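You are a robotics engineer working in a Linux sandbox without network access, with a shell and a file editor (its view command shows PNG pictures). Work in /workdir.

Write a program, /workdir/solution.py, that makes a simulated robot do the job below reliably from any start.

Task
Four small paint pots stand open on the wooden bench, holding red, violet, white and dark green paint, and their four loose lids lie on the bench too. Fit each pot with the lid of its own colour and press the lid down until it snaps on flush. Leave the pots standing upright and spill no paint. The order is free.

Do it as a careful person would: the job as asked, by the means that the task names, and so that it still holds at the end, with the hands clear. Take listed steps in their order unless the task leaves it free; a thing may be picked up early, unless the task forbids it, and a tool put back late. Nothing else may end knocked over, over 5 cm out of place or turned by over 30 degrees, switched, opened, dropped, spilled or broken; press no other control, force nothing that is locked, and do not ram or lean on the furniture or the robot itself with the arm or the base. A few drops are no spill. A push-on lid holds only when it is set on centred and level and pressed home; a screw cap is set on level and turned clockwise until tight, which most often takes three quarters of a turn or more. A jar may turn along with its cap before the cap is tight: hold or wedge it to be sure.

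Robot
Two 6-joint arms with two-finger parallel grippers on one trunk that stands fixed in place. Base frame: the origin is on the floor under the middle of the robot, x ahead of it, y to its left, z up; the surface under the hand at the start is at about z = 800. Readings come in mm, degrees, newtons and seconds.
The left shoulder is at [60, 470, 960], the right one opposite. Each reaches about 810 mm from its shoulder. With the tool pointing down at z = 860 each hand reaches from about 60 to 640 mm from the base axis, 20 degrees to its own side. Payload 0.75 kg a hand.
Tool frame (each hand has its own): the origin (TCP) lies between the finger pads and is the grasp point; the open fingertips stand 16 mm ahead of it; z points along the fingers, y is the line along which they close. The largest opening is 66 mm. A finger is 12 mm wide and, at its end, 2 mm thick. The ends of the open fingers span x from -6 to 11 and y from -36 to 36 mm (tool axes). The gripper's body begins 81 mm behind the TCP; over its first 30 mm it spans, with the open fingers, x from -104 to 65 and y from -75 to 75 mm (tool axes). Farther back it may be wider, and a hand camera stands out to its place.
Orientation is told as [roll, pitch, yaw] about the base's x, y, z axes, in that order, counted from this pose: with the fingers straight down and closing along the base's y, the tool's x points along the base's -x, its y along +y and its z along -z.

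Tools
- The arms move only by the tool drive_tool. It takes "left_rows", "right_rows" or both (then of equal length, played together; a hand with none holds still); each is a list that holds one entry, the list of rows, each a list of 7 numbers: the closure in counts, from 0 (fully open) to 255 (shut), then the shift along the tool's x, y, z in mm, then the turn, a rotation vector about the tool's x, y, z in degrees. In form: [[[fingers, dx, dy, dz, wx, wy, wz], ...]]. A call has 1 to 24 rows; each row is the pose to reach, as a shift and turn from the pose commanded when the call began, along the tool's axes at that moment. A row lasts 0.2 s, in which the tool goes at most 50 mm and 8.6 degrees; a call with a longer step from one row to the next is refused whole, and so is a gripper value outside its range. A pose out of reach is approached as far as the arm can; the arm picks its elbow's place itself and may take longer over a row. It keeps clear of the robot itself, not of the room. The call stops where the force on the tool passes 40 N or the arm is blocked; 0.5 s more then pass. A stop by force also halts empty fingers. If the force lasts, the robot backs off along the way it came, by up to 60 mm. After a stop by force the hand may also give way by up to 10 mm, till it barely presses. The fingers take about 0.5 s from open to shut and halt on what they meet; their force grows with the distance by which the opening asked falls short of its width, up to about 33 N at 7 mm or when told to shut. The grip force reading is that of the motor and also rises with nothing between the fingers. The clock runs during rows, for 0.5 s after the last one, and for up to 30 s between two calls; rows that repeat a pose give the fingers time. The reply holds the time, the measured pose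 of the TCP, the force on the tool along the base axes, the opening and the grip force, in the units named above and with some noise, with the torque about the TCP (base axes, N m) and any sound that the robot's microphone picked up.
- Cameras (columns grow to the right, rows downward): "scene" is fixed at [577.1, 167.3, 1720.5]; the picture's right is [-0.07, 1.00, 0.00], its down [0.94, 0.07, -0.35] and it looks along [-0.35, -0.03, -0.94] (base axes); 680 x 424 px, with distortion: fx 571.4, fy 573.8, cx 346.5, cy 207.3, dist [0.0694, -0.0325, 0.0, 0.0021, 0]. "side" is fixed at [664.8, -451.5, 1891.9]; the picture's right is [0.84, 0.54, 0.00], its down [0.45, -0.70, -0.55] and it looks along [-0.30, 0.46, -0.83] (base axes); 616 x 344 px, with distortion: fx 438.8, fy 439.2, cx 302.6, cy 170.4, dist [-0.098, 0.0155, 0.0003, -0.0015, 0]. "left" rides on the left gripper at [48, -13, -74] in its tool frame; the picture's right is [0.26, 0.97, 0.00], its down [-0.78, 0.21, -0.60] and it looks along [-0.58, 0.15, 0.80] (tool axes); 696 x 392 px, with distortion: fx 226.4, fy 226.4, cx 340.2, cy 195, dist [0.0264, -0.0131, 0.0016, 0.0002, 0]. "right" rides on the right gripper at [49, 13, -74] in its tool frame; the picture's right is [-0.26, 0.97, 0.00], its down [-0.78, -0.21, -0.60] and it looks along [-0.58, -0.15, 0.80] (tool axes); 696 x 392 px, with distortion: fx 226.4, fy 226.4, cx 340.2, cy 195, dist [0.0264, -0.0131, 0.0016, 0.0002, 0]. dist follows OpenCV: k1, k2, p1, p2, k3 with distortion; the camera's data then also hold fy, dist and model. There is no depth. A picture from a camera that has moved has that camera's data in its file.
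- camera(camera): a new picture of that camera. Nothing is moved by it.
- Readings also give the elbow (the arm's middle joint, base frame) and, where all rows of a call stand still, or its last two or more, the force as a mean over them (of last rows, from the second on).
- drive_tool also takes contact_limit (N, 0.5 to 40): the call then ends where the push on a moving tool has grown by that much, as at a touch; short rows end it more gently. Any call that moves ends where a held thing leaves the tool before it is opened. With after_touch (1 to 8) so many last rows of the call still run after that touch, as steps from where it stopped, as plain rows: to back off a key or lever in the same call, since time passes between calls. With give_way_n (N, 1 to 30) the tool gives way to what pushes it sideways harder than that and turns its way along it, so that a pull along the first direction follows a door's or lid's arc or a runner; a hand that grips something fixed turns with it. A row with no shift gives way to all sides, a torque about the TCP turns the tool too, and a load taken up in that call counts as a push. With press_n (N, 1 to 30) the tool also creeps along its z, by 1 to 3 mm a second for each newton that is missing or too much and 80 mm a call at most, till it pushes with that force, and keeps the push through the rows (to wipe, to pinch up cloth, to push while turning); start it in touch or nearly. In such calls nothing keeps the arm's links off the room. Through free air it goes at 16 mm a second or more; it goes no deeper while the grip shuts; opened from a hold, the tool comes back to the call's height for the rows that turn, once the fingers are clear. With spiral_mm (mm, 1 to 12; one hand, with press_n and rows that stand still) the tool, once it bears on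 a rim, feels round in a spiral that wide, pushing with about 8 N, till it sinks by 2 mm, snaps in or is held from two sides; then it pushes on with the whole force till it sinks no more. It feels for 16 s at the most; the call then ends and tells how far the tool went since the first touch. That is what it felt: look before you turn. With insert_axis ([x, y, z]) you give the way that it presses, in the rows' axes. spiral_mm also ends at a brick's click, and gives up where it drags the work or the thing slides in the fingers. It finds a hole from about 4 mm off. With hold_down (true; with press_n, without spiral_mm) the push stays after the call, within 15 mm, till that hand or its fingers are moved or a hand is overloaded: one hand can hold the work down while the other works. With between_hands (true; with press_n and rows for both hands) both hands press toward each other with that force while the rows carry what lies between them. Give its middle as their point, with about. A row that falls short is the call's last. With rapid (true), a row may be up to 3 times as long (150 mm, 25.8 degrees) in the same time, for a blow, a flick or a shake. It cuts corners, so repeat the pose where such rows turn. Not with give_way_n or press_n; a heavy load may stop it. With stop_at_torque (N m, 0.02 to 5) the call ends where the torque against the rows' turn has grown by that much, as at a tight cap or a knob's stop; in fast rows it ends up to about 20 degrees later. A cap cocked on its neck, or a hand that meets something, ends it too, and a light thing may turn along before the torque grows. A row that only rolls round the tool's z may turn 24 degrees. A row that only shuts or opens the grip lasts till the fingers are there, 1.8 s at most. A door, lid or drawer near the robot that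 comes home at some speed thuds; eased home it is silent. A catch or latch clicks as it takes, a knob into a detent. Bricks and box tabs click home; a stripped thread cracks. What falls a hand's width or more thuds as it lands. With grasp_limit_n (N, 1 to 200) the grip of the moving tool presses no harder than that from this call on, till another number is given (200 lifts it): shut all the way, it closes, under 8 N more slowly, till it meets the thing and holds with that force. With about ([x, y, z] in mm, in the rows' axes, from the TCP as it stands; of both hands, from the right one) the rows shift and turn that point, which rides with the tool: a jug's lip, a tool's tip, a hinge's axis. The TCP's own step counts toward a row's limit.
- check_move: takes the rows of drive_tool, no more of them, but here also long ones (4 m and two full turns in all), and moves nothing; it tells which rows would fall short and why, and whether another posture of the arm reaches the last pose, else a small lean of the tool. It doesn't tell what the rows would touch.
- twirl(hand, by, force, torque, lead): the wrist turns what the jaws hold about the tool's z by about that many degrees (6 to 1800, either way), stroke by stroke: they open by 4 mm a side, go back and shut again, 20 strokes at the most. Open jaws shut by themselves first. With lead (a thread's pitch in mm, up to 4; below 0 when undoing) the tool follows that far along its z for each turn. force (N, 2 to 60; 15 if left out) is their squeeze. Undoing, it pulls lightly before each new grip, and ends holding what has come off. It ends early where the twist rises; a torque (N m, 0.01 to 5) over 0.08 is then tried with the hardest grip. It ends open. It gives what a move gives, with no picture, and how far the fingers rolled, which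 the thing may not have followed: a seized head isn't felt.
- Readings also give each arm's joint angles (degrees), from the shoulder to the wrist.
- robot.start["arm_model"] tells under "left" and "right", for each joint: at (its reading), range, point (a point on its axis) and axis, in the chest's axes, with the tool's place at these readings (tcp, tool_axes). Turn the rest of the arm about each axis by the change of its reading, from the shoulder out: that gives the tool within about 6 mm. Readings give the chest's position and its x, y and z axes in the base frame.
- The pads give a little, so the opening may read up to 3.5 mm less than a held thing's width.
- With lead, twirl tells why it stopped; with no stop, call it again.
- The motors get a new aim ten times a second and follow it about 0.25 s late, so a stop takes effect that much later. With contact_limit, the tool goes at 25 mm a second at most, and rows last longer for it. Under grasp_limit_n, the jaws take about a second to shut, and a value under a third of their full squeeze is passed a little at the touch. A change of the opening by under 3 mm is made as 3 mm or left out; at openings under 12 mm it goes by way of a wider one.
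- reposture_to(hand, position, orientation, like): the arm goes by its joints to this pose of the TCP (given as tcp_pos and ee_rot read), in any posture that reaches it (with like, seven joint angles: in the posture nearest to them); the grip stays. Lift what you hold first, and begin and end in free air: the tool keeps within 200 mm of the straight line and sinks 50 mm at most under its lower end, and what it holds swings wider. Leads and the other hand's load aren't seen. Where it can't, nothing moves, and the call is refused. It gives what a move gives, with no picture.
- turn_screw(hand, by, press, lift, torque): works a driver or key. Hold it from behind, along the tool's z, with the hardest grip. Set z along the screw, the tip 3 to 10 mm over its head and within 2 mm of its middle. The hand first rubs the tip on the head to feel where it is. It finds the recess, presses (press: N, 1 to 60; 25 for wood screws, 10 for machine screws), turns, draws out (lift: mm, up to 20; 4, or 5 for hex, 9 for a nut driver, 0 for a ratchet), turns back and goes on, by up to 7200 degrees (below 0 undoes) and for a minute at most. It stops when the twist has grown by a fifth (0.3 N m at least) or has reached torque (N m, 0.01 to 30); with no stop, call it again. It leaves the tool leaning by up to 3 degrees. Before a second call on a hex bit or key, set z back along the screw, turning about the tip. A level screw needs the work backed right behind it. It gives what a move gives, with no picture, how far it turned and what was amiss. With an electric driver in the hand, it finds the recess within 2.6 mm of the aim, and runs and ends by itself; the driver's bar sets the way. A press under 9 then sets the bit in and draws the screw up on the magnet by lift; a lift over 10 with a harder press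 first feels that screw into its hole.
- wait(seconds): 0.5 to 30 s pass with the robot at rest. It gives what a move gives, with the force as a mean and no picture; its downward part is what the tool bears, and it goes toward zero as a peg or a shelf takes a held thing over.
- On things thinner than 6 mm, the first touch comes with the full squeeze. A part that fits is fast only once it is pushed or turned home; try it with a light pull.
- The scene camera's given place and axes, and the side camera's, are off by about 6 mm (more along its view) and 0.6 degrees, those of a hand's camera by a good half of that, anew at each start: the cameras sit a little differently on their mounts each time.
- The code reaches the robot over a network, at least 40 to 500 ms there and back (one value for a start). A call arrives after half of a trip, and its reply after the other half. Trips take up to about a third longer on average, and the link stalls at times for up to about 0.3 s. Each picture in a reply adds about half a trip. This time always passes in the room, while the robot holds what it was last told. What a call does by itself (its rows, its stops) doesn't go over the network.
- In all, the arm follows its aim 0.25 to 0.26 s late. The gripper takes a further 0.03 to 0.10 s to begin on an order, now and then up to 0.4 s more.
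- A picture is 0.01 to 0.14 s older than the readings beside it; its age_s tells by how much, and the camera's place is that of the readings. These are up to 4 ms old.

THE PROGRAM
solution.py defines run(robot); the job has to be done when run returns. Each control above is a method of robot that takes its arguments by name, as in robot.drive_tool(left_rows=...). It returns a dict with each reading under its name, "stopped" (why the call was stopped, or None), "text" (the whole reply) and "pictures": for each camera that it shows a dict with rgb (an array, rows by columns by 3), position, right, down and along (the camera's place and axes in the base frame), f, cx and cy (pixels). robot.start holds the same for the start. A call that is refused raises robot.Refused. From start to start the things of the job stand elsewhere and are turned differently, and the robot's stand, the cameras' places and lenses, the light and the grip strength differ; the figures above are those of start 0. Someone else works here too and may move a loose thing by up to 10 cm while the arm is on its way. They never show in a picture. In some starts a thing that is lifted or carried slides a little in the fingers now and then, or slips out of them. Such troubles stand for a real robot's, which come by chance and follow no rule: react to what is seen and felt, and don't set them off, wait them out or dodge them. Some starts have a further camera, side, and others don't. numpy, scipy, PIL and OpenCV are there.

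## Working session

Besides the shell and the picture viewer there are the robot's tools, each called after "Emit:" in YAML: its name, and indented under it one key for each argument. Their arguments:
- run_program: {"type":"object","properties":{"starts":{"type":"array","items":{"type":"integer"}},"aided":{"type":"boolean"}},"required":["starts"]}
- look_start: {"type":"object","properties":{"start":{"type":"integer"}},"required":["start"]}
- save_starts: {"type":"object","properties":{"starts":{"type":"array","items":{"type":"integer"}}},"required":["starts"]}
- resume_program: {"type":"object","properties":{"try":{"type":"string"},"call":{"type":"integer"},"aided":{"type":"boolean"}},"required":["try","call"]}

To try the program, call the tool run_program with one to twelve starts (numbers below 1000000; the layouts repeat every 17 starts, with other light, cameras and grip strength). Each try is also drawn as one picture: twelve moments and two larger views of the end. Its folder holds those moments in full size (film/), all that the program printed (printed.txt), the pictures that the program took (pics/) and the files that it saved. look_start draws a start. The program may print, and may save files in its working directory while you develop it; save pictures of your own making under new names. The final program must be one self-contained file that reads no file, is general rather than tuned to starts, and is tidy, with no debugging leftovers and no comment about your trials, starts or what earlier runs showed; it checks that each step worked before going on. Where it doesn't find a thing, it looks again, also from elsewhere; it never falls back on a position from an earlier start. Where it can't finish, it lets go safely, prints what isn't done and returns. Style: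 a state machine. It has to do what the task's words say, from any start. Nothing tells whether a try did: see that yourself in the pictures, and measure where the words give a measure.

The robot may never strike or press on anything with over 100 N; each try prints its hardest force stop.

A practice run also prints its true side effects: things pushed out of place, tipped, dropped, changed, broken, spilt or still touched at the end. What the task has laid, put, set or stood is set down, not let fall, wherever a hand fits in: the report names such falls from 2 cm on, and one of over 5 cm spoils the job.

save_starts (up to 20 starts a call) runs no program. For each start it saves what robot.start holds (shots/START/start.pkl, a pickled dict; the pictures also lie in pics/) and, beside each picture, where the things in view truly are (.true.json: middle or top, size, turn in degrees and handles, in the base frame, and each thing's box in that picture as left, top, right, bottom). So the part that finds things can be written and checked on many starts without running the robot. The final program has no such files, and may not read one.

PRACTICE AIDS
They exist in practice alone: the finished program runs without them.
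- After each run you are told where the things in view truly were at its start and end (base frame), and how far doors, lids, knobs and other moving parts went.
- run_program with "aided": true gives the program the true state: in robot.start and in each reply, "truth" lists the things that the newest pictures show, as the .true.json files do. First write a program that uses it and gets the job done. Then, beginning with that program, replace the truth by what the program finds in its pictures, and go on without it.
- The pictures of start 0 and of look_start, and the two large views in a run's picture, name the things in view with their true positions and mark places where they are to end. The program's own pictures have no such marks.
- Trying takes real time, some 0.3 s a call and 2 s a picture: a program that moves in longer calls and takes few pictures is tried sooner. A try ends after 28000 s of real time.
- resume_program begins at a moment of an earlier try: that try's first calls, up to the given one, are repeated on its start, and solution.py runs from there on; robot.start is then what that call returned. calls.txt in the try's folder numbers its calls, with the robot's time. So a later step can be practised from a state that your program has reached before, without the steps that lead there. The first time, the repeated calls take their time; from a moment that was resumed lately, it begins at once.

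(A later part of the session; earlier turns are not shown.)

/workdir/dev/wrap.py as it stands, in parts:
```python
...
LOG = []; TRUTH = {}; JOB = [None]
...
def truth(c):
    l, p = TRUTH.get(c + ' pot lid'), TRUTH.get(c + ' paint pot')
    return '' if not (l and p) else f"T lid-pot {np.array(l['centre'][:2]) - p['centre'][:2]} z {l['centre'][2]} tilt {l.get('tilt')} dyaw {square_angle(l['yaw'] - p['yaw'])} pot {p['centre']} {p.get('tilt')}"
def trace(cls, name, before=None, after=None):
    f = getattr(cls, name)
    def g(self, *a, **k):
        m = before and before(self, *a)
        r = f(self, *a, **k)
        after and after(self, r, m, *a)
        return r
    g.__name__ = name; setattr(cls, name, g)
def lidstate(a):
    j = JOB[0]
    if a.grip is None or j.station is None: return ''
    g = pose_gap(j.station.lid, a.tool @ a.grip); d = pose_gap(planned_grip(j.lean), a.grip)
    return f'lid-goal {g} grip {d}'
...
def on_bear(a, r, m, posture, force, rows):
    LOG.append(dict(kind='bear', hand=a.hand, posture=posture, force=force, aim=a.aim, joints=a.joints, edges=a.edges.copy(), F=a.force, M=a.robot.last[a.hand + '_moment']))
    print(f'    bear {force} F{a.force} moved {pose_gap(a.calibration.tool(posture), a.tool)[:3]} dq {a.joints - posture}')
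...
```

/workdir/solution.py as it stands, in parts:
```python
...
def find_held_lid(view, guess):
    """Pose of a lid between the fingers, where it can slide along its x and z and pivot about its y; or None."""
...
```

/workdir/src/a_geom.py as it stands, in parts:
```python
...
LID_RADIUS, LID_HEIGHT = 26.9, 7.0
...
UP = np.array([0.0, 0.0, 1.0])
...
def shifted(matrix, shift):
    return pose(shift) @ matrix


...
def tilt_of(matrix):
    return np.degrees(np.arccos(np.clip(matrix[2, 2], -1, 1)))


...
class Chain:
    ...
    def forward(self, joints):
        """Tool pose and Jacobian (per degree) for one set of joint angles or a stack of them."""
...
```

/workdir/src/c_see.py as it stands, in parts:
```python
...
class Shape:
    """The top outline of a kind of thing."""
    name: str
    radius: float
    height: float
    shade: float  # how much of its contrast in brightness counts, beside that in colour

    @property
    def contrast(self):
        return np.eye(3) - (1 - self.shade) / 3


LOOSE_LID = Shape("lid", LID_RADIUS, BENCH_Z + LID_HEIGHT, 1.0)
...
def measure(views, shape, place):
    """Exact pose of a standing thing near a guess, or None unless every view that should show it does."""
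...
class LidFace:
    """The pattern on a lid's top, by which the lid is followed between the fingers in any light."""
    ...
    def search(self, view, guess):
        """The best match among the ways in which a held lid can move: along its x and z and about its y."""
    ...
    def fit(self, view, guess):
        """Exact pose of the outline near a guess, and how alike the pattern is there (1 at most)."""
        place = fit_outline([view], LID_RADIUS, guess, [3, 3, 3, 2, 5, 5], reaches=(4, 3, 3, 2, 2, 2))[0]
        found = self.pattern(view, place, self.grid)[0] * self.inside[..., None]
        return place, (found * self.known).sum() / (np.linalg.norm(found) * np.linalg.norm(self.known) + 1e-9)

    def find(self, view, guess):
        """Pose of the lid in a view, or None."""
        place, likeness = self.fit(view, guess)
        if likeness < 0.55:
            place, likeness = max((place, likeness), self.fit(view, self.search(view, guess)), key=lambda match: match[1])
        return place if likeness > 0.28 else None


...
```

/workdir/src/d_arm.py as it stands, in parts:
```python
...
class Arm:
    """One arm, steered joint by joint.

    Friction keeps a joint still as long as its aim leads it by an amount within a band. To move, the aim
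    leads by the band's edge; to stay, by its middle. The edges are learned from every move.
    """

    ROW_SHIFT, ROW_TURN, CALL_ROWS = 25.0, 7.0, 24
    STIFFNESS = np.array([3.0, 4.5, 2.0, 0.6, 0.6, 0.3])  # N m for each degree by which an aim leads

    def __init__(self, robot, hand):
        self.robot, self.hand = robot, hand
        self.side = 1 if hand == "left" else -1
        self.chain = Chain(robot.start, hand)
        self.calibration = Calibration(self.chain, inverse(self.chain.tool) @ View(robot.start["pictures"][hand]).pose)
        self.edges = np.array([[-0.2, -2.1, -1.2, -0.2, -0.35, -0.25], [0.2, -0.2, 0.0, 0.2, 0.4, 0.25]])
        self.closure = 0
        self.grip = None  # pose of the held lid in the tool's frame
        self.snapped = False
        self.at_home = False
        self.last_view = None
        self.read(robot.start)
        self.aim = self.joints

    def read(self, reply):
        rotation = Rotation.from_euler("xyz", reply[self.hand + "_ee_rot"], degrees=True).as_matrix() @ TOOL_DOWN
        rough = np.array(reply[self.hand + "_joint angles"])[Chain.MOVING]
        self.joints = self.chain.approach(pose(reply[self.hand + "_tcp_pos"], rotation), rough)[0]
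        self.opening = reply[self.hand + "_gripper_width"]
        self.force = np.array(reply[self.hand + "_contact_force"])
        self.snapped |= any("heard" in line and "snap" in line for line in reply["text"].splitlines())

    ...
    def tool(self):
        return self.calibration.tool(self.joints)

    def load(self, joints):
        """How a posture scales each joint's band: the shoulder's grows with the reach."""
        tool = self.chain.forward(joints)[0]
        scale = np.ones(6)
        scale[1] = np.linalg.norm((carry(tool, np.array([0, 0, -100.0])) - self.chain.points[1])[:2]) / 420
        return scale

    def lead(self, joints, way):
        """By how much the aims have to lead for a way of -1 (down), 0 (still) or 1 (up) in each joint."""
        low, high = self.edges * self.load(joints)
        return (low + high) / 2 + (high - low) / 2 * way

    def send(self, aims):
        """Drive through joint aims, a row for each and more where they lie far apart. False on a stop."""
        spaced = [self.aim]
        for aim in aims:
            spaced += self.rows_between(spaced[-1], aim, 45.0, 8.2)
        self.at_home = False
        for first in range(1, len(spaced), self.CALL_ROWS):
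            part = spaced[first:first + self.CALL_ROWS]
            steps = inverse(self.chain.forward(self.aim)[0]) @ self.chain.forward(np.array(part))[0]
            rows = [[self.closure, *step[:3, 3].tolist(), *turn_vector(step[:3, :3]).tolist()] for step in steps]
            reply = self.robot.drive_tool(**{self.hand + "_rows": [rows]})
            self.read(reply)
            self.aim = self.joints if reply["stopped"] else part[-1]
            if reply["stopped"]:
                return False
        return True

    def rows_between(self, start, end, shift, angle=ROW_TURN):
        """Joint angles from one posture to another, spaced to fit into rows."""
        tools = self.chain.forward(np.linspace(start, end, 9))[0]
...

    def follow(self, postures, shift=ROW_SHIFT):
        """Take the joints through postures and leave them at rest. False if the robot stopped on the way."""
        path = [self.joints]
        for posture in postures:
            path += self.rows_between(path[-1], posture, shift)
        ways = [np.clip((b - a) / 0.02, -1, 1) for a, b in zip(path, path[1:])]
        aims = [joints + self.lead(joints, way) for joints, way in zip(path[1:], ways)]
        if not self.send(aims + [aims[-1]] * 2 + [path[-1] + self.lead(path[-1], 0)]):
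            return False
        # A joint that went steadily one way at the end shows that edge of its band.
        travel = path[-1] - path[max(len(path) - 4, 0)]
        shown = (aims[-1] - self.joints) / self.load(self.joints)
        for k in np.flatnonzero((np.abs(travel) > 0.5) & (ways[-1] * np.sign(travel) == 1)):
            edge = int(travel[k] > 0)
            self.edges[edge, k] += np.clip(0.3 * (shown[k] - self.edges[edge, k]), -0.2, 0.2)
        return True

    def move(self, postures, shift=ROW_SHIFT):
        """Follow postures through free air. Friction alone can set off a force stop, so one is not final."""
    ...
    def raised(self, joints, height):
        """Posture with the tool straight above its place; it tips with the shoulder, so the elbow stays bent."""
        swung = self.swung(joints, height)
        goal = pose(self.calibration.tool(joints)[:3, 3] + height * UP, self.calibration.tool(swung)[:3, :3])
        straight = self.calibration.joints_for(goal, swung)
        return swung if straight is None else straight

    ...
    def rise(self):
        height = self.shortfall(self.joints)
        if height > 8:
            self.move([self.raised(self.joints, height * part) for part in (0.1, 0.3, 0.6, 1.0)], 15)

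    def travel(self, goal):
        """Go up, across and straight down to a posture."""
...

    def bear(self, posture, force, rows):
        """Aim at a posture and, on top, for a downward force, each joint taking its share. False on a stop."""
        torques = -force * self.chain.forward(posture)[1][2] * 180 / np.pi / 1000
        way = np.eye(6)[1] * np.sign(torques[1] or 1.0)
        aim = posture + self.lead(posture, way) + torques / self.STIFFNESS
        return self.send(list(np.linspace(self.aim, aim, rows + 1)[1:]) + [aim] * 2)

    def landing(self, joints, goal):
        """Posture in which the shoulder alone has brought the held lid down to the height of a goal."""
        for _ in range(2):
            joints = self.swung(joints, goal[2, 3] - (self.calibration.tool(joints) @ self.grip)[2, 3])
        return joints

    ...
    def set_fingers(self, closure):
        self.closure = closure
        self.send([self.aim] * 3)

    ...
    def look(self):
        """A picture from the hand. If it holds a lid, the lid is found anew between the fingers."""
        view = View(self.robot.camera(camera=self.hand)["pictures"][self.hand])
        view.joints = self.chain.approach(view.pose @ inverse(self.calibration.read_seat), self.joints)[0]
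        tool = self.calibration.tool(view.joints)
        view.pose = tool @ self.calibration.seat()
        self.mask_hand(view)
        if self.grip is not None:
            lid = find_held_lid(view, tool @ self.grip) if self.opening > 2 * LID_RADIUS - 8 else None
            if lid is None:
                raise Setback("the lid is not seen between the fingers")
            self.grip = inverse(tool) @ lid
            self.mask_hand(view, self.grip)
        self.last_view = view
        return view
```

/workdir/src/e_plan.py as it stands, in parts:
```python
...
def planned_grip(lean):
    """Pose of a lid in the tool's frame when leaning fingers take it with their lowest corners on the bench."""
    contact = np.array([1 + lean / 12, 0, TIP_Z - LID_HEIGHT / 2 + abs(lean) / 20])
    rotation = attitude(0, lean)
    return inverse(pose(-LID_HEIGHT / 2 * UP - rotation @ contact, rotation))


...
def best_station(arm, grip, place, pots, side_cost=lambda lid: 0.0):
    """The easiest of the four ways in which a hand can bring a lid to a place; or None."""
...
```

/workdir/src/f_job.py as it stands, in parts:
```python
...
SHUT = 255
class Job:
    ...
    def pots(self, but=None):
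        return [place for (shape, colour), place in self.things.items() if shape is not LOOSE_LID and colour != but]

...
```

```bash
cd /workdir && cat src/f_job.py; cat dev/wrap.py; cat dev/mk.sh
```

```text
# ---------------------------------------------------------------- the job

SHUT = 255


class Job:
    """The state machine. Each state is a method that does one step, checks it and returns the next state."""

    PICKS, LANDINGS, SEARCHES, SETBACKS = 5, 12, 6, 16
    PRESS_FORCES = (14, 20, 26, 32, 38, 44)

    def __init__(self, robot):
        self.robot = robot
        self.arms = [Arm(robot, hand) for hand in HANDS]
        self.things = {}  # (shape, colour): last known pose
        self.views = {}  # hand: pictures of its last survey
        self.done = set()
        self.count = Counter()
        self.colour = self.lean = self.station = None

    def run(self):
        state = self.prepare
        while state:
            try:
                state = state()
            except (Setback, self.robot.Refused) as reason:
                print(f"{state.__name__}: {reason}")
                state = self.recover if self.allows("setback", self.SETBACKS) else self.give_up

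    def allows(self, what, limit):
        self.count[what] += 1
        return self.count[what] <= limit

    # ---- what is known about the bench

    def pots(self, but=None):
        return [place for (shape, colour), place in self.things.items() if shape is not LOOSE_LID and colour != but]

    def note(self, found):
        for (shape, colour), (place, _) in found.items():
            self.things[shape, colour] = place
            for other in (LOOSE_LID, OPEN_POT) if shape is LIDDED_POT else (LIDDED_POT,):
                self.things.pop((other, colour), None)

    def use(self, arm):
        for other in self.arms:
            if other is not arm and not other.at_home:
                other.home()
        self.arm = arm

    def tour(self, postures):
        views = []
        for posture in postures:
            self.arm.travel(posture)
            views.append(self.arm.look())
        return views

    def note_surveys(self):
        found = {}
        for views in self.views.values():
            for key, (place, score) in find_things(views, BENCH_AREA).items():
                if key not in found or score > found[key][1]:
                    found[key] = place, score
        self.note(dict(sorted(found.items(), key=lambda item: item[1][1])))

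    def inspect(self, shape, joints, count=3):
        """Look at a thing from above a working posture. Gives its exact pose, or None if it is not where it was."""
        key = shape, self.colour
        expected = self.things[key]
        views = self.tour(lookouts(self.arm, joints, expected, shape)[-count:])
        self.arm.calibration.improve(views)
        del self.things[key]
        self.note(find_things(views, around(expected, 140)))
        if key not in self.things or distance(self.things[key], expected) > 20:
            return None
        place = measure(views, shape, self.things[key])
        if place is not None:
            self.things[key] = place
        return place

    # ---- states

    def prepare(self):
        """Survey the bench with each hand; the same pictures show how that hand truly stands."""
        for arm in self.arms:
            arm.home()
        for arm in self.arms:
            self.use(arm)
            for poses in (SURVEY, SECOND_SURVEY):
                for view in self.tour(survey_postures(arm, poses)):
                    arm.calibration.add(view)
                if arm.calibration.solve():
                    self.views[arm.hand] = list(arm.calibration.views)
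                    break
        self.note_surveys()
        return self.choose

    def choose(self):
        """Take the next colour, with the hand and the lean that suit both its lid and its pot."""
        left = [colour for colour in COLOURS if colour not in self.done and self.count["pick", colour] < self.PICKS]
        if not left:
            return self.finish
        plans = [(cost + 2 * (arm is not self.arm) + 3 * self.count["pick", colour], colour, arm, lean, station)
                 for colour in left for cost, arm, lean, station in self.plans(colour)]
        if not plans:
            return self.search
        _, self.colour, arm, self.lean, self.station = min(plans, key=lambda plan: plan[0])
        self.use(arm)
        return self.find_lid

    def plans(self, colour):
        lid, pot = self.things.get((LOOSE_LID, colour)), self.things.get((OPEN_POT, colour))
        for arm, lean in product(self.arms, LEANS):
            if lid is not None and pot is not None and arm.hand in self.views:
                pick = self.pick_station(arm, lean, lid)
                place = pick and best_station(arm, planned_grip(lean), on_top(pot), self.pots(but=colour))
                if place:
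                    yield pick.cost + place.cost + abs(lean) / 20 + 1.5 * (lean < 0), arm, lean, pick

    def pick_station(self, arm, lean, lid):
        return best_station(arm, planned_grip(lean), lid, self.pots(), lambda turned: 12 * clutter(self.views[arm.hand], turned))

    def search(self):
        """Look over the whole bench again, every other time from other places."""
        if not self.allows("search", self.SEARCHES):
            return self.finish
        for arm in self.arms:
            if arm.hand in self.views:
                self.use(arm)
                self.views[arm.hand] = self.tour(survey_postures(arm, SURVEY[::2] if self.count["search"] % 2 else SECOND_SURVEY))
        self.note_surveys()
        return self.choose

    def find_lid(self):
        lid = self.inspect(LOOSE_LID, self.station.joints, 2)
        self.station = None if lid is None else self.pick_station(self.arm, self.lean, lid)
        if self.station is None:
            raise Setback(f"the {self.colour} lid is not where it was, or is hemmed in")
        return self.grasp

    def grasp(self):
        """Take the lid by two sides, with the fingertips just on the bench."""
        arm, station = self.arm, self.station
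        self.count["pick", self.colour] += 1
        arm.travel(arm.raised(station.joints, 22))
        lid = measure([arm.look()], LOOSE_LID, station.lid)
        joints = None if lid is None else arm.joints_for(lid @ inverse(planned_grip(self.lean)))
        if joints is None:
            raise Setback(f"the {self.colour} lid is not under the hand")
        arm.move([arm.raised(joints, 8)], 6)
        arm.bear(arm.raised(joints, -2), 1, 3)
        arm.set_fingers(SHUT)
        if abs(arm.opening - 2 * LID_RADIUS + 1) > 3:
            raise Setback(f"the fingers did not close on the {self.colour} lid")
        arm.grip = planned_grip(self.lean)
        arm.look()
        arm.rise()
        self.lid_spot = self.things.pop((LOOSE_LID, self.colour))
        return self.find_pot

    def place_station(self):
        pot = self.things.get((OPEN_POT, self.colour))
        return None if pot is None else best_station(self.arm, self.arm.grip, on_top(pot), self.pots(but=self.colour))

    def find_pot(self):
        """Measure the pot with the lid in hand, from postures close to the one that will set it on."""
        for _ in range(3):
            station = self.place_station()
            if station is not None and self.inspect(OPEN_POT, station.joints) is not None:
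                self.station = self.place_station()
                if self.station is not None:
                    return self.set_on
        raise Setback(f"the {self.colour} pot is not where it was, or is out of reach")

    def set_on(self):
        """Line the lid up just over the rim and lower it lightly; it has to sink over the rim all round."""
        arm, goal = self.arm, self.station.lid
        if not self.allows(("landing", self.colour), self.LANDINGS):
            self.count["pick", self.colour] = self.PICKS
            raise Setback(f"the {self.colour} lid does not go on")
        for height in (22, 11):
            joints = arm.joints_for(goal @ inverse(arm.grip))
            if joints is None:
                raise Setback(f"the {self.colour} lid has slid too far")
            if height == 22:
                arm.travel(arm.swung(joints, height))
                arm.look()
            else:
                arm.move([arm.swung(joints, height)], 5)
        arm.line_up(goal)
        arm.bear(arm.landing(arm.joints, goal), 4, 3)
        arm.look()
        lid = arm.tool @ arm.grip
        if lid[2, 3] - goal[2, 3] < 2.4 and tilt_of(lid) < 2.5:
            return self.press
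        arm.move([arm.raised(arm.joints, 14)], 5)
        return self.set_on if self.count["landing", self.colour] % 3 else self.find_pot

    def press(self):
        arm = self.arm
        posture, arm.snapped = arm.joints, False
        for force in self.PRESS_FORCES:
            if not arm.bear(posture, force, 3) or arm.snapped:
                break
        arm.relax()
        if arm.snapped:
            return self.release
        arm.move([arm.raised(arm.joints, 14)], 5)
        return self.find_pot

    def release(self):
        self.arm.set_fingers(0)
        self.arm.grip = None
        self.arm.rise()
        self.note({(LIDDED_POT, self.colour): (self.station.lid, 1.0)})
        return self.check

    def check(self):
        if self.inspect(LIDDED_POT, self.station.joints, 2) is None:
            raise Setback(f"the {self.colour} lid is not seen on its pot")
        self.done.add(self.colour)
        print(f"The {self.colour} pot is closed.")
        return self.choose

    def recover(self):
        """Set down what is held and get clear."""
        arm = self.arm
        if arm.grip is not None and arm.opening > 2 * LID_RADIUS - 8:
            station = best_station(arm, arm.grip, self.lid_spot, self.pots())
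            arm.travel(arm.raised(station.joints, 8))
            arm.bear(arm.raised(station.joints, -2), 1, 3)
            self.things[LOOSE_LID, self.colour] = self.lid_spot
        arm.grip = None
        arm.set_fingers(0)
        arm.rise()
        return self.choose

    def give_up(self):
        return None

    def finish(self):
        for arm in self.arms:
            if not arm.at_home:
                arm.home()
        for colour in COLOURS:
            if colour not in self.done:
                print(f"Not done: the {colour} pot is not closed.")
        return None


def run(robot):
    Job(robot).run()


# ======== development wrapper
import pickle, sys, time, traceback
np.set_printoptions(precision=2, suppress=True, linewidth=220)
LOG = []; TRUTH = {}; JOB = [None]
class Spy:
    def __init__(s, r): s.r = r; s.start = r.start; s.Refused = r.Refused; s.n = 0; s.take(r.start)
    def take(s, rep):
        for t in rep.get('truth') or []: TRUTH[t['name']] = t
    def __getattr__(s, name):
        f = getattr(s.r, name)
        def g(**k):
            rep = f(**k); s.n += 1; s.take(rep); s.last = rep
            if rep.get('stopped'): print('      STOP', s.n, rep['stopped'])
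            for l in rep['text'].splitlines():
                if 'heard' in l: print('      ', l)
            return rep
        return g
def truth(c):
    l, p = TRUTH.get(c + ' pot lid'), TRUTH.get(c + ' paint pot')
    return '' if not (l and p) else f"T lid-pot {np.array(l['centre'][:2]) - p['centre'][:2]} z {l['centre'][2]} tilt {l.get('tilt')} dyaw {square_angle(l['yaw'] - p['yaw'])} pot {p['centre']} {p.get('tilt')}"
def trace(cls, name, before=None, after=None):
    f = getattr(cls, name)
    def g(self, *a, **k):
        m = before and before(self, *a)
        r = f(self, *a, **k)
        after and after(self, r, m, *a)
        return r
    g.__name__ = name; setattr(cls, name, g)
def lidstate(a):
    j = JOB[0]
    if a.grip is None or j.station is None: return ''
    g = pose_gap(j.station.lid, a.tool @ a.grip); d = pose_gap(planned_grip(j.lean), a.grip)
    return f'lid-goal {g} grip {d}'
for n in [n for n in vars(Job) if n in 'prepare choose search find_lid grasp find_pot set_on press release check recover put_down tamp finish'.split()]:
    trace(Job, n, before=lambda j, n=n: print(f'[{j.robot.n}] {n}', j.colour, j.arm.hand, j.lean, '' if j.station is None else f'c{j.station.cost:.1f} q{j.station.joints.round()}'))
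def on_look(a, v, m):
    j = JOB[0]; st = sys._getframe(2).f_code.co_name
    LOG.append(dict(kind='look', n=a.robot.n, hand=a.hand, state=st, colour=j.colour, view={k: x for k, x in v.__dict__.items() if k not in ('looks', 'spots')}, grip=a.grip, grip0=m, opening=a.opening, values=a.calibration.values.copy(),
                    goal=j.station and j.station.lid, truth=dict(TRUTH)))
    if st != 'tour': print(f'    look {a.robot.n}', lidstate(a), f'w{a.opening}', truth(j.colour) if st != 'grasp' else '')
trace(Arm, 'look', before=lambda a: a.grip, after=on_look)
def on_bear(a, r, m, posture, force, rows):
    LOG.append(dict(kind='bear', hand=a.hand, posture=posture, force=force, aim=a.aim, joints=a.joints, edges=a.edges.copy(), F=a.force, M=a.robot.last[a.hand + '_moment']))
    print(f'    bear {force} F{a.force} moved {pose_gap(a.calibration.tool(posture), a.tool)[:3]} dq {a.joints - posture}')
trace(Arm, 'bear', after=on_bear)
def on_line(a, r, m, goal):
    print(f'    line_up {a.robot.n - m} calls', pose_gap(goal, a.calibration.tool(a.landing(a.joints, goal)) @ a.grip), 'gap', ((a.tool @ a.grip) - goal)[2, 3].round(1))
trace(Arm, 'line_up', before=lambda a, g: a.robot.n, after=on_line)
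def on_inspect(j, r, m, shape, *a):
    print('    inspect', shape.name, None if r is None else (r[:3, 3], round(yaw_of(r), 1)), 'was', m[:2, 3], lidstate(j.arm)[-55:])
trace(Job, 'inspect', before=lambda j, shape, *a: j.things[shape, j.colour], after=on_inspect)
trace(Job, 'note_surveys', after=lambda j, r, m: print('    ', {f'{c[:3]} {s.name}': p[:2, 3].astype(int).tolist() for (s, c), p in j.things.items()}))
def run(robot):
    spy = Spy(robot); JOB[0] = Job(spy); t = time.time()
    try: JOB[0].run()
    except Exception: traceback.print_exc(file=sys.stdout)
    finally:
        print('calls', spy.n, 'real', round(time.time() - t), dict(JOB[0].count))
        pickle.dump(dict(start=robot.start, log=LOG), open('log2.pkl', 'wb'))
#!/bin/sh
cd /workdir; cat src/*.py "$@" > solution.py; python3 -c "import ast;ast.parse(open('solution.py').read())"
```

```bash
cd /workdir && ls runs | tail -20; head -c 9000 runs/018_start0/printed.txt; cat dev/lib.py; cat dev/t12.py
```

```text
006_start0
007_start0
008_start0
010_start0
011_start0
011_start2
011_start4
011_start5
012_start0
012_start10
012_start6
012_start7
013_start0
014_start0
014_start2
015_start0
016_start0
017_start0
017_start2
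018_start0
[0] prepare None left None 
     {'red pot': [408, 377], 'vio pot': [462, 193], 'whi pot': [468, 6], 'dar lid': [365, 27], 'red lid': [365, 147], 'dar pot': [449, -116], 'vio lid': [366, 267], 'whi lid': [358, -89]}
[43] choose None right None 
[43] find_lid white right 24 c0.9 q[ 61.  31.  98. -31.  41.  84.]
    inspect lid (array([358.44, -89.4 , 807.07]), np.float64(0.2)) was [358. -89.] 
[47] grasp white right 24 c1.4 q[ 61.  31.  98. -31.  41.  83.]
    look 50  w65.9 
    bear 1 F[ -8.7 -12.7  10.2] moved [-0.97 -0.64  3.2 ] dq [ 0.12 -0.64  0.52 -0.29 -0.1   0.41]
    look 54 lid-goal [ 0.41  1.1  -0.26 -0.06  0.44  0.19] grip [-0.04  0.9   1.51 -0.14  0.58 -0.12] w52.6 
[55] find_pot white right 24 c1.4 q[ 61.  31.  98. -31.  41.  83.]
find_pot: the lid is not seen between the fingers
[57] recover white right 24 c1.4 q[ 61.  31.  98. -31.  41.  83.]
    bear 1 F[ -6.2 -12.6   8.5] moved [-1.   -0.82  1.82] dq [ 0.01 -0.51  0.51  0.02 -0.26 -0.02]
[62] choose white right 24 c1.4 q[ 61.  31.  98. -31.  41.  83.]
[62] find_lid dark green right 8 c0.8 q[ 58.  51.  55.   5.  64. -33.]
    inspect lid (array([357.56,  30.56, 806.98]), np.float64(-0.1)) was [358.  31.] 
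[66] grasp dark green right 8 c0.8 q[ 58.  51.  55.   5.  64. -33.]
    look 69  w65.5 
    bear 1 F[-12.3 -20.2   8.7] moved [-0.48 -1.1   2.51] dq [-0.01 -0.49  0.45 -0.04  0.06 -0.06]
    look 73 lid-goal [-1.49 -0.64 -2.1  -1.31 -3.36 -1.19] grip [0.43 0.5  2.21 3.72 1.22 1.08] w52.6 
[74] find_pot dark green right 8 c0.8 q[ 58.  51.  55.   5.  64. -33.]
find_pot: the lid is not seen between the fingers
[78] recover dark green right 8 c0.8 q[ 58.  51.  55.   5.  64. -33.]
    bear 1 F[-5.  -7.5  7. ] moved [-0.47 -0.57  0.29] dq [ 0.01 -0.32  0.57 -0.01 -0.34 -0.01]
[83] choose dark green right 8 c0.8 q[ 58.  51.  55.   5.  64. -33.]
[84] find_lid violet left 0 c0.2 q[ 34.  19. 115.  -1.  46. -52.]
    inspect lid (array([366.68, 266.79, 806.78]), np.float64(-0.6)) was [366. 267.] 
[88] grasp violet left 0 c0.1 q[ 34.  19. 115.  -1.  46. -53.]
    look 91  w65.9 
    bear 1 F[-12.2   8.8   8.4] moved [-1.44  0.54  1.05] dq [ 0.08 -0.42  0.44 -0.08 -0.18  0.11]
    look 95 lid-goal [-0.5   1.42 -0.58  0.01 -0.38  0.23] grip [ 0.92 -0.14 -0.76 -0.38 -0.13 -0.27] w52.6 
[96] find_pot violet left 0 c0.1 q[ 34.  19. 115.  -1.  46. -53.]
find_pot: the lid is not seen between the fingers
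[98] recover violet left 0 c0.1 q[ 34.  19. 115.  -1.  46. -53.]
    bear 1 F[-12.    9.    9.6] moved [-1.27  1.55  1.45] dq [-0.08 -0.46  0.41 -0.04  0.04  0.08]
[103] choose violet left 0 c0.1 q[ 34.  19. 115.  -1.  46. -53.]
[103] find_lid red left 0 c0.3 q[47. 30. 95. -1. 55. 50.]
    inspect lid (array([365.8 , 147.04, 806.56]), np.float64(-0.5)) was [365. 147.] 
[107] grasp red left 0 c0.2 q[46. 30. 95. -1. 55. 50.]
    look 110  w65.5 
    bear 1 F[-8.9  9.6  7.3] moved [-0.42  0.96  0.96] dq [-0.05 -0.25  0.24  0.01  0.02  0.04]
    look 114 lid-goal [-0.06 -0.25 -0.48 -0.18 -0.28 -0.41] grip [-0.54  0.05 -0.86  0.46 -0.49  0.3 ] w52.6 
[115] find_pot red left 0 c0.2 q[46. 30. 95. -1. 55. 50.]
    inspect pot (array([408.13, 376.85, 859.47]), np.float64(40.9)) was [408. 377.] 8.66  36.19] grip [-0.27 -0.2  -0.93  0.25 -1.13  1.63]
[121] set_on red left 0 c0.0 q[ 14.  11. 113.  -0.  57.  60.]
set_on: the lid is not seen between the fingers
[124] recover red left 0 c0.0 q[ 14.  11. 113.  -0.  57.  60.]
    bear 1 F[-10.3  12.    9.4] moved [-1.14  0.37  1.97] dq [ 0.07 -0.54  0.52  0.02 -0.28 -0.01]
[130] choose red left 0 c0.0 q[ 14.  11. 113.  -0.  57.  60.]
[130] find_lid red left 0 c0.3 q[46. 30. 95. -1. 55. 50.]
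    inspect lid (array([364.57, 147.55, 806.73]), np.float64(1.3)) was [365.8  147.04] 
[134] grasp red left 0 c0.6 q[ 47.  30.  96.  -1.  55. -38.]
    look 137  w65.5 
    bear 1 F[-11.9  10.6   7.8] moved [-1.03  1.32  1.21] dq [-0.09 -0.46  0.55  0.18 -0.22 -0.25]
    look 141 lid-goal [ 0.38  1.03 -0.34  0.23  0.21 -0.07] grip [-0.06 -0.11 -0.87 -0.    0.04 -0.18] w52.6 
[142] find_pot red left 0 c0.6 q[ 47.  30.  96.  -1.  55. -38.]
    inspect pot (array([408.09, 376.88, 859.58]), np.float64(41.4)) was [408.13 376.85] 2.07 126.09] grip [ 1.82  0.02  5.16 -0.34 -0.16  1.63]
[149] set_on red left 0 c0.0 q[ 14.  10. 113.  -1.  56.  61.]
    look 152 lid-goal [ 4.8  -1.19 23.49 -0.93 -3.83 -0.5 ] grip [ 1.77 -0.    5.52 -0.01 -0.39  2.08] w52.2 T lid-pot [ 5. -1.] z 885.0 tilt 4 dyaw -1.0 pot [411.0, 381.0, 830.0] 0
    line_up 10 calls [0.79 0.07 0.   0.21 0.36 0.25] gap 12.2
    bear 4 F[ 0.3 -0.6 10.8] moved [-1.15  0.38  0.08] dq [-0.02 -0.25  0.35  0.03 -0.19 -0.01]
    look 165 lid-goal [-0.43  0.38  0.38  0.31  0.1   0.49] grip [ 1.87  0.02  5.22  0.01 -0.61  1.87] w52.2 T lid-pot [0. 0.] z 861.0 tilt 0 dyaw 0.0 pot [410.0, 381.0, 830.0] 0
[165] press red left 0 c0.0 q[ 14.  10. 113.  -1.  56.  61.]
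       heard: snap
    bear 14 F[14.3 -3.2 21.9] moved [-1.48  0.32 -2.39] dq [-0.06 -0.01  0.57  0.16 -0.59 -0.04]
[167] release red left 0 c0.0 q[ 14.  10. 113.  -1.  56.  61.]
[169] check red left 0 c0.0 q[ 14.  10. 113.  -1.  56.  61.]
    inspect lidded pot (array([406.01, 377.61, 862.63]), np.float64(-48.7)) was [408.09 376.88] 
The red pot is closed.
[173] choose red left 0 c0.0 q[ 14.  10. 113.  -1.  56.  61.]
[173] find_lid violet left 0 c0.8 q[ 33.  19. 115.  -1.  46.  37.]
    inspect lid (array([365.44, 267.99, 806.67]), np.float64(-0.4)) was [365. 268.] 
[177] grasp violet left 0 c0.8 q[ 33.  19. 115.  -1.  46.  37.]
    look 180  w65.9 
    bear 1 F[-13.5   9.    8.8] moved [-2.04  1.07  1.  ] dq [ 0.08 -0.46  0.51 -0.11 -0.07 -0.29]
    look 184 lid-goal [ 0.1  -0.26 -0.31  0.21  0.19  0.27] grip [-1.92 -0.04 -0.84  0.01 -0.13 -0.58] w52.6 
[185] find_pot violet left 0 c0.8 q[ 33.  19. 115.  -1.  46.  37.]
find_pot: the lid is not seen between the fingers
[189] recover violet left 0 c0.8 q[ 33.  19. 115.  -1.  46.  37.]
    bear 1 F[-13.3   9.5  12.1] moved [-1.37  0.1   2.9 ] dq [ 0.07 -0.8   0.59  0.1  -0.28 -0.22]
[194] choose violet left 0 c0.8 q[ 33.  19. 115.  -1.  46.  37.]
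[194] find_lid violet left 0 c0.8 q[ 33.  19. 115.  -1.  46.  37.]
    inspect lid (array([363.73, 268.09, 806.79]), np.float64(-0.7)) was [365.44 267.99] 
[198] grasp violet left 0 c0.8 q[ 34.  19. 116.  -1.  46.  37.]
    look 201  w65.7 
    bear 1 F[-13.3   9.5   9.3] moved [-1.16  1.27  0.94] dq [-0.04 -0.42  0.47 -0.08 -0.17  0.15]
    look 205 lid-goal [ 0.36  0.28 -0.62  0.24  0.09 -0.19] grip [-1.03  0.04 -0.62 -0.01 -0.24  0.26] w52.6 
[206] find_pot violet left 0 c0.8 q[ 34.  19. 116.  -1.  46.  37.]
    inspect pot (array([463.01, 192.95, 859.7 ]), np.float64(-10.4)) was [462. 192.] -7.39] grip [ -1.3   -0.61   1.59  -1.33 -22.74   1.26]
[212] set_on violet left 0 c0.2 q[ 42.  42.  64. -20.  88. -50.]
    look 215 lid-goal [ 3.29 -2.2  23.58 21.37 -4.36 -1.16] grip [-0.04 -0.   -0.53 -0.38  0.39  2.82] w52.6 T lid-pot [ 3. -2.] z 884.0 tilt 21 dyaw -2.0 pot [467.0, 197.0, 830.0] 0
    line_up 5 calls [ 0.41  0.24  0.    0.26 -0.41  0.07] gap 10.9
    bear 4 F[-1.1  2.2 12.6] moved [-0.59  0.67  2.95] dq [-0.01 -0.6   0.44 -0.03 -0.18 -0.09]
set_on: the lid is not seen between the fingers
[223] recover violet left 0 c0.2 q[ 42.  42.  64. -20.  88. -50.]
    bear 1 F[-12.8   8.1  10.6] moved [-2.17  0.39  1.47] dq [ 0.15 -0.49  0.44 -0.03  0.02  0.02]
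[229] choose violet left 0 c0.2 q[ 42.  42.  64. -20.  88. -50.]
[230] find_lid white right 24 c1.4 q[ 61.  31.  98. -31.  41.  83.]
    inspect lid (array([358.13, -90.11, 807.04]), np.float64(-0.1)) was [358.44 -89.4 ] 
[234] grasp white right 24 c1.5 q[ 61.  30.  99. -31.  41.  84.]
    look 237  w65.5 
    bear 1 F[ -9.  -13.5   9.8] moved [-0.83 -0.31  3.21] dq [ 0.01 -0.57  0.27  0.27  0.06 -0.33]
    look 241 lid-goal [ 0.25  1.43 -0.28 -0.17  0.3   0.4 ] grip [-0.06  0.83  1.91 -0.01  0.13 -0.15] w52.6 
[242] find_pot white right 24 c1.5 q[ 61.  30.  99. -31.  41.  84.]
find_pot: the lid is not seen between the fingers
[244] recover white right 24 c1.5 q[ 61.  30.  99. -31.  41.  84.]
    bear 1 F[ -6.7 -11.7   6.8] moved [-0.73 -0.37  1.79] dq [ 0.01 -0.37  0.23  0.17 -0.   -0.14]
[249] choose white right 24 c1.5 q[ 61.  30.  99. -31.  41.  84.]
[249] find_lid dark green right 8 c0.8 q[ 58.  51.  56.   5.  64. -33.]
    inspect lid (array([355.36,  28.96, 806.94]), np.float64(1.8)) was [356.  30.] 
[253] grasp dark green right 8 c1.2 q[ 58.  51.  56.   5.  64. -35.]
    look 256  w65.5 
    bear 1 F[-11.3 -19.4   8.5] moved [-0.28 -0.29  2.36] dq [-0.03 -0.34  0.2   0.13  0.08 -0.28]
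    look 260 lid-goal [-1.45 -1.21 -0.41 -0.01  0.01 -0.3 ] grip [ 1.38  0.87  0.85  0.27 -0.03  0.32] w52.6 
[261] find_pot dark green right 8 c1.2 q[ 58.  51.  56.   5.  64. -35.]
    inspect pot (array([ 448.6 , -115.93,  859.88]), np.float64(-4.1)) was [ 448. -115.] .82   -9.17] grip [ 1.52  0.48  1.48  0.06 -4.    0.24]
[267] set_on dark green right 8 c0.0 q[ 41.  38.  69.   3.  68. -45.]
    look 270 lid-goal [ 2.import glob,pickle,sys,time
exec(''.join(open(f).read() for f in sorted(glob.glob('/workdir/src/*.py'))))
np.set_printoptions(precision=2,suppress=True,linewidth=200)
def rpy2R(r): return Rotation.from_euler('xyz',r,degrees=True).as_matrix()@TOOL_DOWN
def mkviews(run,h):
    L=pickle.load(open(f'/workdir/runs/{run}/log.pkl','rb')); st=L['start']; ch=Chain(st,h)
    seat=inverse(ch.tool)@View(st['pictures'][h]).pose
    cal=Calibration(ch,seat); V=[]
    for tag,c,r in L['shots']:
        if c!=h: continue
        v=View(r['pictures'][h]); v.tag=tag; v.read=r['read']; v.truth=r.get('truth')
        v.joints,v.miss=ch.approach(v.pose@inverse(seat),np.array(r['read'][h+'_joint angles'])[ch.MOVING])
        w=r['read'][h+'_gripper_width']
        v.free=1-v.hidden_by([carry(inverse(seat),finger_points(s,w)) for s in (1,-1)],8)
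        V.append(v)
    return cal,V,L
def calviews(run,h,k=1):
    cal,V,L=mkviews(run,h); cal.values=pickle.load(open(f'/workdir/runs/{run}/cal.pkl','rb'))[h][k]
    for v in V:
        v.pose=cal.tool(v.joints)@cal.seat()
        v.free=1-v.hidden_by([carry(inverse(cal.seat()),finger_points(s,v.read[h+'_gripper_width'])) for s in (1,-1)],5)
    return cal,V,L
def draw(v,T,r,sc=3,n=130,col=(0,255,255)):
    c=v.project(T[:3,3]); o=np.rint(c).astype(int)-n//2
    im=cv2.warpAffine(v.rgb,np.array([[sc,0,-o[0]*sc],[0,sc,-o[1]*sc]],float),(n*sc,n*sc),flags=cv2.INTER_CUBIC)
    for p in (v.project(carry(T,outline(r,48)[0]))-o)*sc: cv2.circle(im,tuple(np.rint(p*16).astype(int)),12,col,-1,cv2.LINE_AA,4)
    return im
def grid(ims,cols,out='/tmp/c.png'):
    ims=list(ims)+[ims[0]*0]*(-len(ims)%cols)
    cv2.imwrite(out,np.vstack([np.hstack(ims[i:i+cols]) for i in range(0,len(ims),cols)])[...,::-1])
import json,os
def mk(d): v=View.__new__(View); v.__dict__=dict(d); return v
def load2(run):
    D=pickle.load(open(f'/workdir/runs/{run}/log2.pkl','rb'))
    cams=[int(l.split()[0]) for l in open(f'/workdir/runs/{run}/calls.txt') if l.split()[-1]=='camera']
    pics=[p for p in sorted(glob.glob(f'/workdir/runs/{run}/pics/*.png'),key=lambda p:int(os.path.basename(p).split('_')[0])) if '/000_' not in p]
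    D['pics']=dict(zip(cams,pics)); return D
from lib import *
from PIL import Image
run=sys.argv[1]; D=load2(run); LK={e['n']:e for e in D['log'] if e['kind']=='look'}
class R: start=D['start']
A={h:Arm(R,h) for h in HANDS}; face=None; ims=[]
for n,p in D['pics'].items():
    h='left' if 'left' in p else 'right'; a=A[h]; e=LK.get(n)
    if e: a.calibration.values=e['values']; a.opening=e['opening']
    if e and e['grip'] is None and e['state']!='grasp': continue
    j=json.load(open(p[:-4]+'.json')); j=j.get('camera',j) if not 'position' in j else j; j['rgb']=np.array(Image.open(p).convert('RGB')); v=View(j)
    v.joints=a.chain.approach(v.pose@inverse(a.calibration.read_seat),e['view']['joints'] if e else last)[0]; last=v.joints
    tool=a.calibration.tool(v.joints); v.pose=tool@a.calibration.seat(); a.mask_hand(v)
    if e and e['grip'] is None:
        P,sh=fit_outline([v],LID_RADIUS,e['goal'],[9,9,.5,.2,.2,9]); face=LidFace(v,P); print('ref',e['colour'],(P-e['goal'])[:3,3],sh); g=None; continue
    if g is None: g=g0=e['grip0']
    t=time.time(); P1,l1=face.fit(v,tool@g); t1=time.time()-t
    P2,l2=face.fit(v,face.search(v,nudged(tool@g,[5,0,3,0,9,0]))); t2=time.time()-t-t1
    P=P1 if l1>l2-.01 else P2; g=inverse(tool)@P; Q,sh=fit_outline([v],LID_RADIUS,P,[3,3,3,2,5,5],reaches=(3,2,2,2))
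    print('  ',n,f'{l1:.2f} {l2:.2f}',pose_gap(g0,g),'agree',abs(pose_gap(P1,P2)).max().round(1),sh)
```

```bash
cd /workdir && python3 - <<'E'
import re
def sub(f,a,b):
    s=open(f).read(); assert s.count(a)==1,(f,a,s.count(a)); open(f,'w').write(s.replace(a,b))
sub('src/c_see.py','''        place, likeness = self.fit(view, guess)
        if likeness < 0.55:
            place, likeness = max((place, likeness), self.fit(view, self.search(view, guess)), key=lambda match: match[1])
''','''        place, likeness = max((self.fit(view, start) for start in (guess, self.search(view, guess))), key=lambda match: match[1])
''')
f='src/d_arm.py'
sub(f,'np.array([3.0, 4.5, 2.0, 0.6, 0.6, 0.3])','np.array([1.5, 4.6, 4.0, 0.8, 1.0, 0.3])')
sub(f,'''        self.snapped = False
''','''        self.face = None  # its LidFace
        self.snapped = False
''')
sub(f,'''    def load(self, joints):''','''    @property
    def holds_lid(self):
        return self.closure > 0 and self.opening > 2 * LID_RADIUS - 8

    def load(self, joints):''')
sub(f,'''    def follow(self, postures, shift=ROW_SHIFT):''','''    def follow(self, postures, shift=ROW_SHIFT, touching=False):''')
sub(f,'''            return False
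        # A joint that went steadily one way at the end shows that edge of its band.
''','''            return False
        if touching:
            return True
        # A joint that went steadily one way at the end shows that edge of its band.
''')
sub(f,'''    def bear(self, posture, force, rows):
        """Aim at a posture and, on top, for a downward force, each joint taking its share. False on a stop."""
        torques = -force * self.chain.forward(posture)[1][2] * 180 / np.pi / 1000
        way = np.eye(6)[1] * np.sign(torques[1] or 1.0)
        aim = posture + self.lead(posture, way) + torques / self.STIFFNESS
        return self.send(list(np.linspace(self.aim, aim, rows + 1)[1:]) + [aim] * 2)
''','''    def settle(self, posture):
        """Go slowly to a posture that lies a little beyond a touch."""
        self.follow([posture], 4, touching=True)

    def bear(self, posture, force):
        """Aim at a posture and, on top, for a downward force, each joint taking its share. False on a stop."""
        torques = -force * self.chain.forward(posture)[1][2] * 180 / np.pi / 1000
        aim = posture + self.lead(posture, np.eye(6)[1] * np.sign(torques[1])) + torques / self.STIFFNESS
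        return self.send(list(np.linspace(self.aim, aim, 4)[1:]) + [aim] * 2)
''')
sub(f,'''find_held_lid(view, tool @ self.grip) if self.opening > 2 * LID_RADIUS - 8 else None''','''self.face.find(view, tool @ self.grip) if self.holds_lid else None''')
f='src/f_job.py'
sub(f,'''        lid = measure([arm.look()], LOOSE_LID, station.lid)
''','''        view = arm.look()
        lid = measure([view], LOOSE_LID, station.lid)
''')
sub(f,'''        arm.bear(arm.raised(joints, -2), 1, 3)
        arm.set_fingers(SHUT)''','''        arm.settle(arm.raised(joints, -2))
        arm.set_fingers(SHUT)''')
sub(f,'''        arm.grip = planned_grip(self.lean)
        arm.look()
        arm.rise()
        self.lid_spot = self.things.pop((LOOSE_LID, self.colour))
''','''        arm.grip, arm.face = planned_grip(self.lean), LidFace(view, lid)
        self.lid_spot, self.pick = self.things.pop((LOOSE_LID, self.colour)), joints
        arm.look()
        arm.rise()
''')
sub(f,'''        arm.bear(arm.landing(arm.joints, goal), 4, 3)
        arm.look()
        lid = arm.tool @ arm.grip
        if lid[2, 3] - goal[2, 3] < 2.4 and tilt_of(lid) < 2.5:
            return self.press
        arm.move([arm.raised(arm.joints, 14)], 5)
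        return self.set_on if self.count["landing", self.colour] % 3 else self.find_pot
''','''        arm.snapped = False
        arm.settle(arm.landing(arm.joints, shifted(goal, -3 * UP)))
        arm.look()
        lid = arm.tool @ arm.grip
        if arm.snapped or -1.5 < lid[2, 3] - goal[2, 3] < 2.0 and tilt_of(lid) < 2.5:
            return self.press
        arm.move([arm.raised(arm.joints, 14)], 5)
        return self.set_on if self.count["landing", self.colour] % 2 else self.find_pot
''')
sub(f,'''        posture, arm.snapped = arm.joints, False
        for force in self.PRESS_FORCES:
            if not arm.bear(posture, force, 3) or arm.snapped:
                break
''','''        posture, height = arm.joints, arm.tool[2, 3]
        for force in self.PRESS_FORCES:
            if arm.snapped or not arm.bear(posture, force) or arm.tool[2, 3] < height - 7:
                break
''')
sub(f,'PRESS_FORCES = (14, 20, 26, 32, 38, 44)','PRESS_FORCES = (8, 14, 20, 26, 32, 38, 44)')
sub(f,'''        if arm.grip is not None and arm.opening > 2 * LID_RADIUS - 8:
            station = best_station(arm, arm.grip, self.lid_spot, self.pots())
            arm.travel(arm.raised(station.joints, 8))
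            arm.bear(arm.raised(station.joints, -2), 1, 3)
''','''        if arm.grip is not None and arm.holds_lid:
            arm.travel(arm.raised(self.pick, 15))
            arm.settle(self.pick)
''')
f='dev/wrap.py'
sub(f,'def on_bear(a, r, m, posture, force, rows):','def on_bear(a, r, m, posture, force=0):')
sub(f,"trace(Arm, 'bear', after=on_bear)","""trace(Arm, 'bear', after=on_bear); trace(Arm, 'settle', after=on_bear)
trace(Arm, 'send', after=lambda a, r, m, *x: LOG.append(dict(kind='send', n=a.robot.n, ok=r, hand=a.hand, aim=a.aim, joints=a.joints, F=a.force, M=a.robot.last[a.hand + '_moment'], held=a.grip is not None, w=a.opening)))
def on_fit(f, r, m, *x): LIKE.append(round(float(r[1]), 2))
LIKE = []; trace(LidFace, 'fit', after=on_fit)""")
sub(f,"""    if st != 'tour': print(f'    look {a.robot.n}', lidstate(a), f'w{a.opening}', truth(j.colour) if st != 'grasp' else '')""",
"""    if st != 'tour': print(f'    look {a.robot.n}', lidstate(a), f'w{a.opening}', LIKE, truth(j.colour) if st != 'grasp' else ''); LIKE.clear()""")
E
dev/mk.sh dev/wrap.py; cat dev/t11.py; cd dev; timeout 500 python3 t11.py 2>&1 | tail -40
```

```text
from lib import *
st=pickle.load(open('/workdir/shots/0/start.pkl','rb'))
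class R: start=st
A=[Arm(R,h) for h in HANDS]
for a in A: a.last_view=View(st['pictures'][a.hand]); print(np.array(survey_postures(a,SURVEY))[:,2],np.array(survey_postures(a,SECOND_SURVEY))[:,2])
LY=pickle.load(open('lay.pkl','rb'))
for k,l in sorted(LY.items()):
    s=f'{k:2d}'
    for c in COLOURS:
        t=time.time()
        P={n:flat_pose(*p[:2],859.6 if 'paint' in n else 807,y) for n,(p,y) in l.items()}
        pots=[P[n] for n in P if 'paint pot' in n]; oth=[P[n] for n in P if 'paint pot' in n and c not in n]; best=None
        for a in A:
            for lean in LEANS:
                g=planned_grip(lean); p=best_station(a,g,P[c+' pot lid'],pots); q=p and best_station(a,g,on_top(P[c+' paint pot']),oth)
                if q:
                    cost=p.cost+q.cost+abs(lean)/20+1.5*(lean<0)
                    if not best or cost<best[0]: best=(cost,a,lean,p,q)
        cost,a,lean,p,q=best; a.grip=planned_grip(lean); a.opening=53; lo=lookouts(a,q.joints,P[c+' paint pot'],OPEN_POT); v=copy(a.last_view); a.mask_hand(v,a.grip); vis=[]
        for j in lo: v.pose=a.calibration.tool(j)@a.calibration.seat(); d=v.pose[:3,3]-P[c+' paint pot'][:3,3]; vis.append(f'{in_sight(v,P[c+" paint pot"],24.5)*10:.0f}/{np.degrees(np.arccos(d[2]/np.linalg.norm(d))):.0f}')
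        s+=f' | {a.hand[0]} {lean} c{cost:.1f} e{p.joints[2]:.0f},{q.joints[2]:.0f} '+' '.join(vis)
    print(s,round(time.time()-t,1))
[ 85.76 109.09  91.49  92.89  82.02  69.37  76.33  70.45  75.04  82.28] [ 71.66 108.2   88.26  72.6   71.84  67.43  78.12]
[ 85.71 109.05  91.43  92.84  81.96  69.28  76.26  70.38  74.96  82.2 ] [ 71.58 108.16  88.23  72.53  71.77  67.35  78.02]
 0 | l 0 c0.0 e95,114 10/24 10/26 10/35 | l 0 c0.0 e115,79 10/24 10/26 10/35 | r 24 c2.0 e97,56 10/39 10/41 10/35 | r 16 c1.3 e55,78 10/28 10/31 9/31 1.2
 2 | l 0 c0.0 e84,97 10/24 10/26 10/35 | l 0 c0.4 e108,52 10/24 3/46 10/33 | r 0 c0.2 e93,54 10/26 10/35 | r 0 c0.0 e61,99 10/26 10/24 10/35 1.1
 3 | l 0 c0.0 e71,86 10/24 10/26 10/35 | l 8 c0.4 e105,61 10/38 10/28 8/22 | r 0 c2.3 e103,78 10/26 10/24 10/35 | r 0 c0.0 e77,112 10/26 10/24 10/35 1.0
 4 | l 0 c0.3 e84,115 10/24 10/26 10/35 | l 0 c0.7 e108,73 10/23 10/26 10/35 | r 30 c3.3 e68,54 10/47 10/40 10/43 | r 0 c0.0 e61,99 10/26 10/24 10/35 1.0
 5 | l 0 c0.0 e71,109 10/24 10/26 10/35 | l 0 c1.2 e100,53 10/23 10/41 10/35 | r 0 c0.2 e103,54 2/49 10/24 10/33 | r 0 c0.0 e77,83 10/26 10/24 10/35 0.9
 6 | l 0 c0.0 e71,88 10/24 10/26 10/35 | l 0 c0.3 e99,53 2/42 10/26 10/35 | r 24 c2.1 e118,61 10/30 10/39 10/31 | r 0 c0.0 e77,72 10/26 10/24 10/35 1.0
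 7 | l 0 c0.0 e85,111 10/24 10/26 10/35 | l 0 c0.5 e105,62 4/35 10/26 10/35 | r 42 c10.7 e98,35 10/51 10/41 10/56 | r 30 c2.4 e55,58 10/37 10/40 10/34 1.4
 8 | l 0 c0.0 e84,107 10/24 10/26 10/35 | l 8 c0.7 e113,74 10/31 10/28 8/16 | r 8 c0.5 e99,80 10/28 10/24 9/13 | r 0 c0.0 e61,90 10/26 10/24 10/35 1.0
 9 | l 0 c0.0 e71,88 10/24 10/26 10/35 | l 16 c1.3 e110,54 10/39 10/30 9/30 | r 0 c1.6 e103,70 10/35 10/24 10/35 | r 0 c0.0 e77,108 10/26 10/24 10/35 0.9
10 | l 0 c0.0 e73,99 10/24 10/26 10/35 | l 0 c0.0 e97,59 10/23 10/41 10/35 | r 30 c3.3 e104,51 10/37 10/40 10/34 | r 16 c0.9 e63,60 10/30 10/31 9/31 1.3
11 | l 0 c0.0 e95,98 10/24 10/26 10/35 | l 0 c0.0 e115,62 10/23 8/30 10/35 | r 24 c5.6 e97,62 10/32 10/41 10/35 | r 16 c1.2 e55,113 10/28 10/22 9/31 1.0
12 | l 0 c0.0 e84,75 10/23 10/26 10/35 | l 8 c0.5 e113,57 10/38 10/28 8/22 | r 16 c2.7 e104,50 6/40 10/31 9/31 | r 0 c0.0 e61,105 10/26 10/24 10/35 1.0
13 | l 0 c0.0 e85,85 10/24 10/26 10/35 | l 0 c0.0 e104,66 10/23 10/26 10/35 | l 36 c3.7 e53,77 10/31 10/45 10/33 | r 24 c1.9 e60,95 10/27 10/36 10/31 1.3
14 | l 0 c0.0 e84,86 10/23 10/26 10/35 | l 8 c0.5 e113,59 10/28 5/37 8/22 | r 8 c0.8 e99,53 10/28 10/37 8/22 | r 0 c0.0 e61,93 10/26 10/24 10/35 1.2
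15 | l 0 c0.0 e84,98 10/24 10/26 10/35 | l 0 c0.0 e108,78 10/24 10/26 10/35 | r 16 c2.0 e81,60 10/30 10/31 9/31 | r 0 c0.0 e61,101 10/26 10/24 10/35 1.2
16 | l 0 c0.4 e95,92 10/24 10/26 10/35 | l 0 c0.0 e115,70 8/20 10/26 10/35 | l 30 c3.9 e60,87 10/40 10/22 10/17 | r 16 c1.0 e64,87 10/28 10/31 9/31 1.2
```

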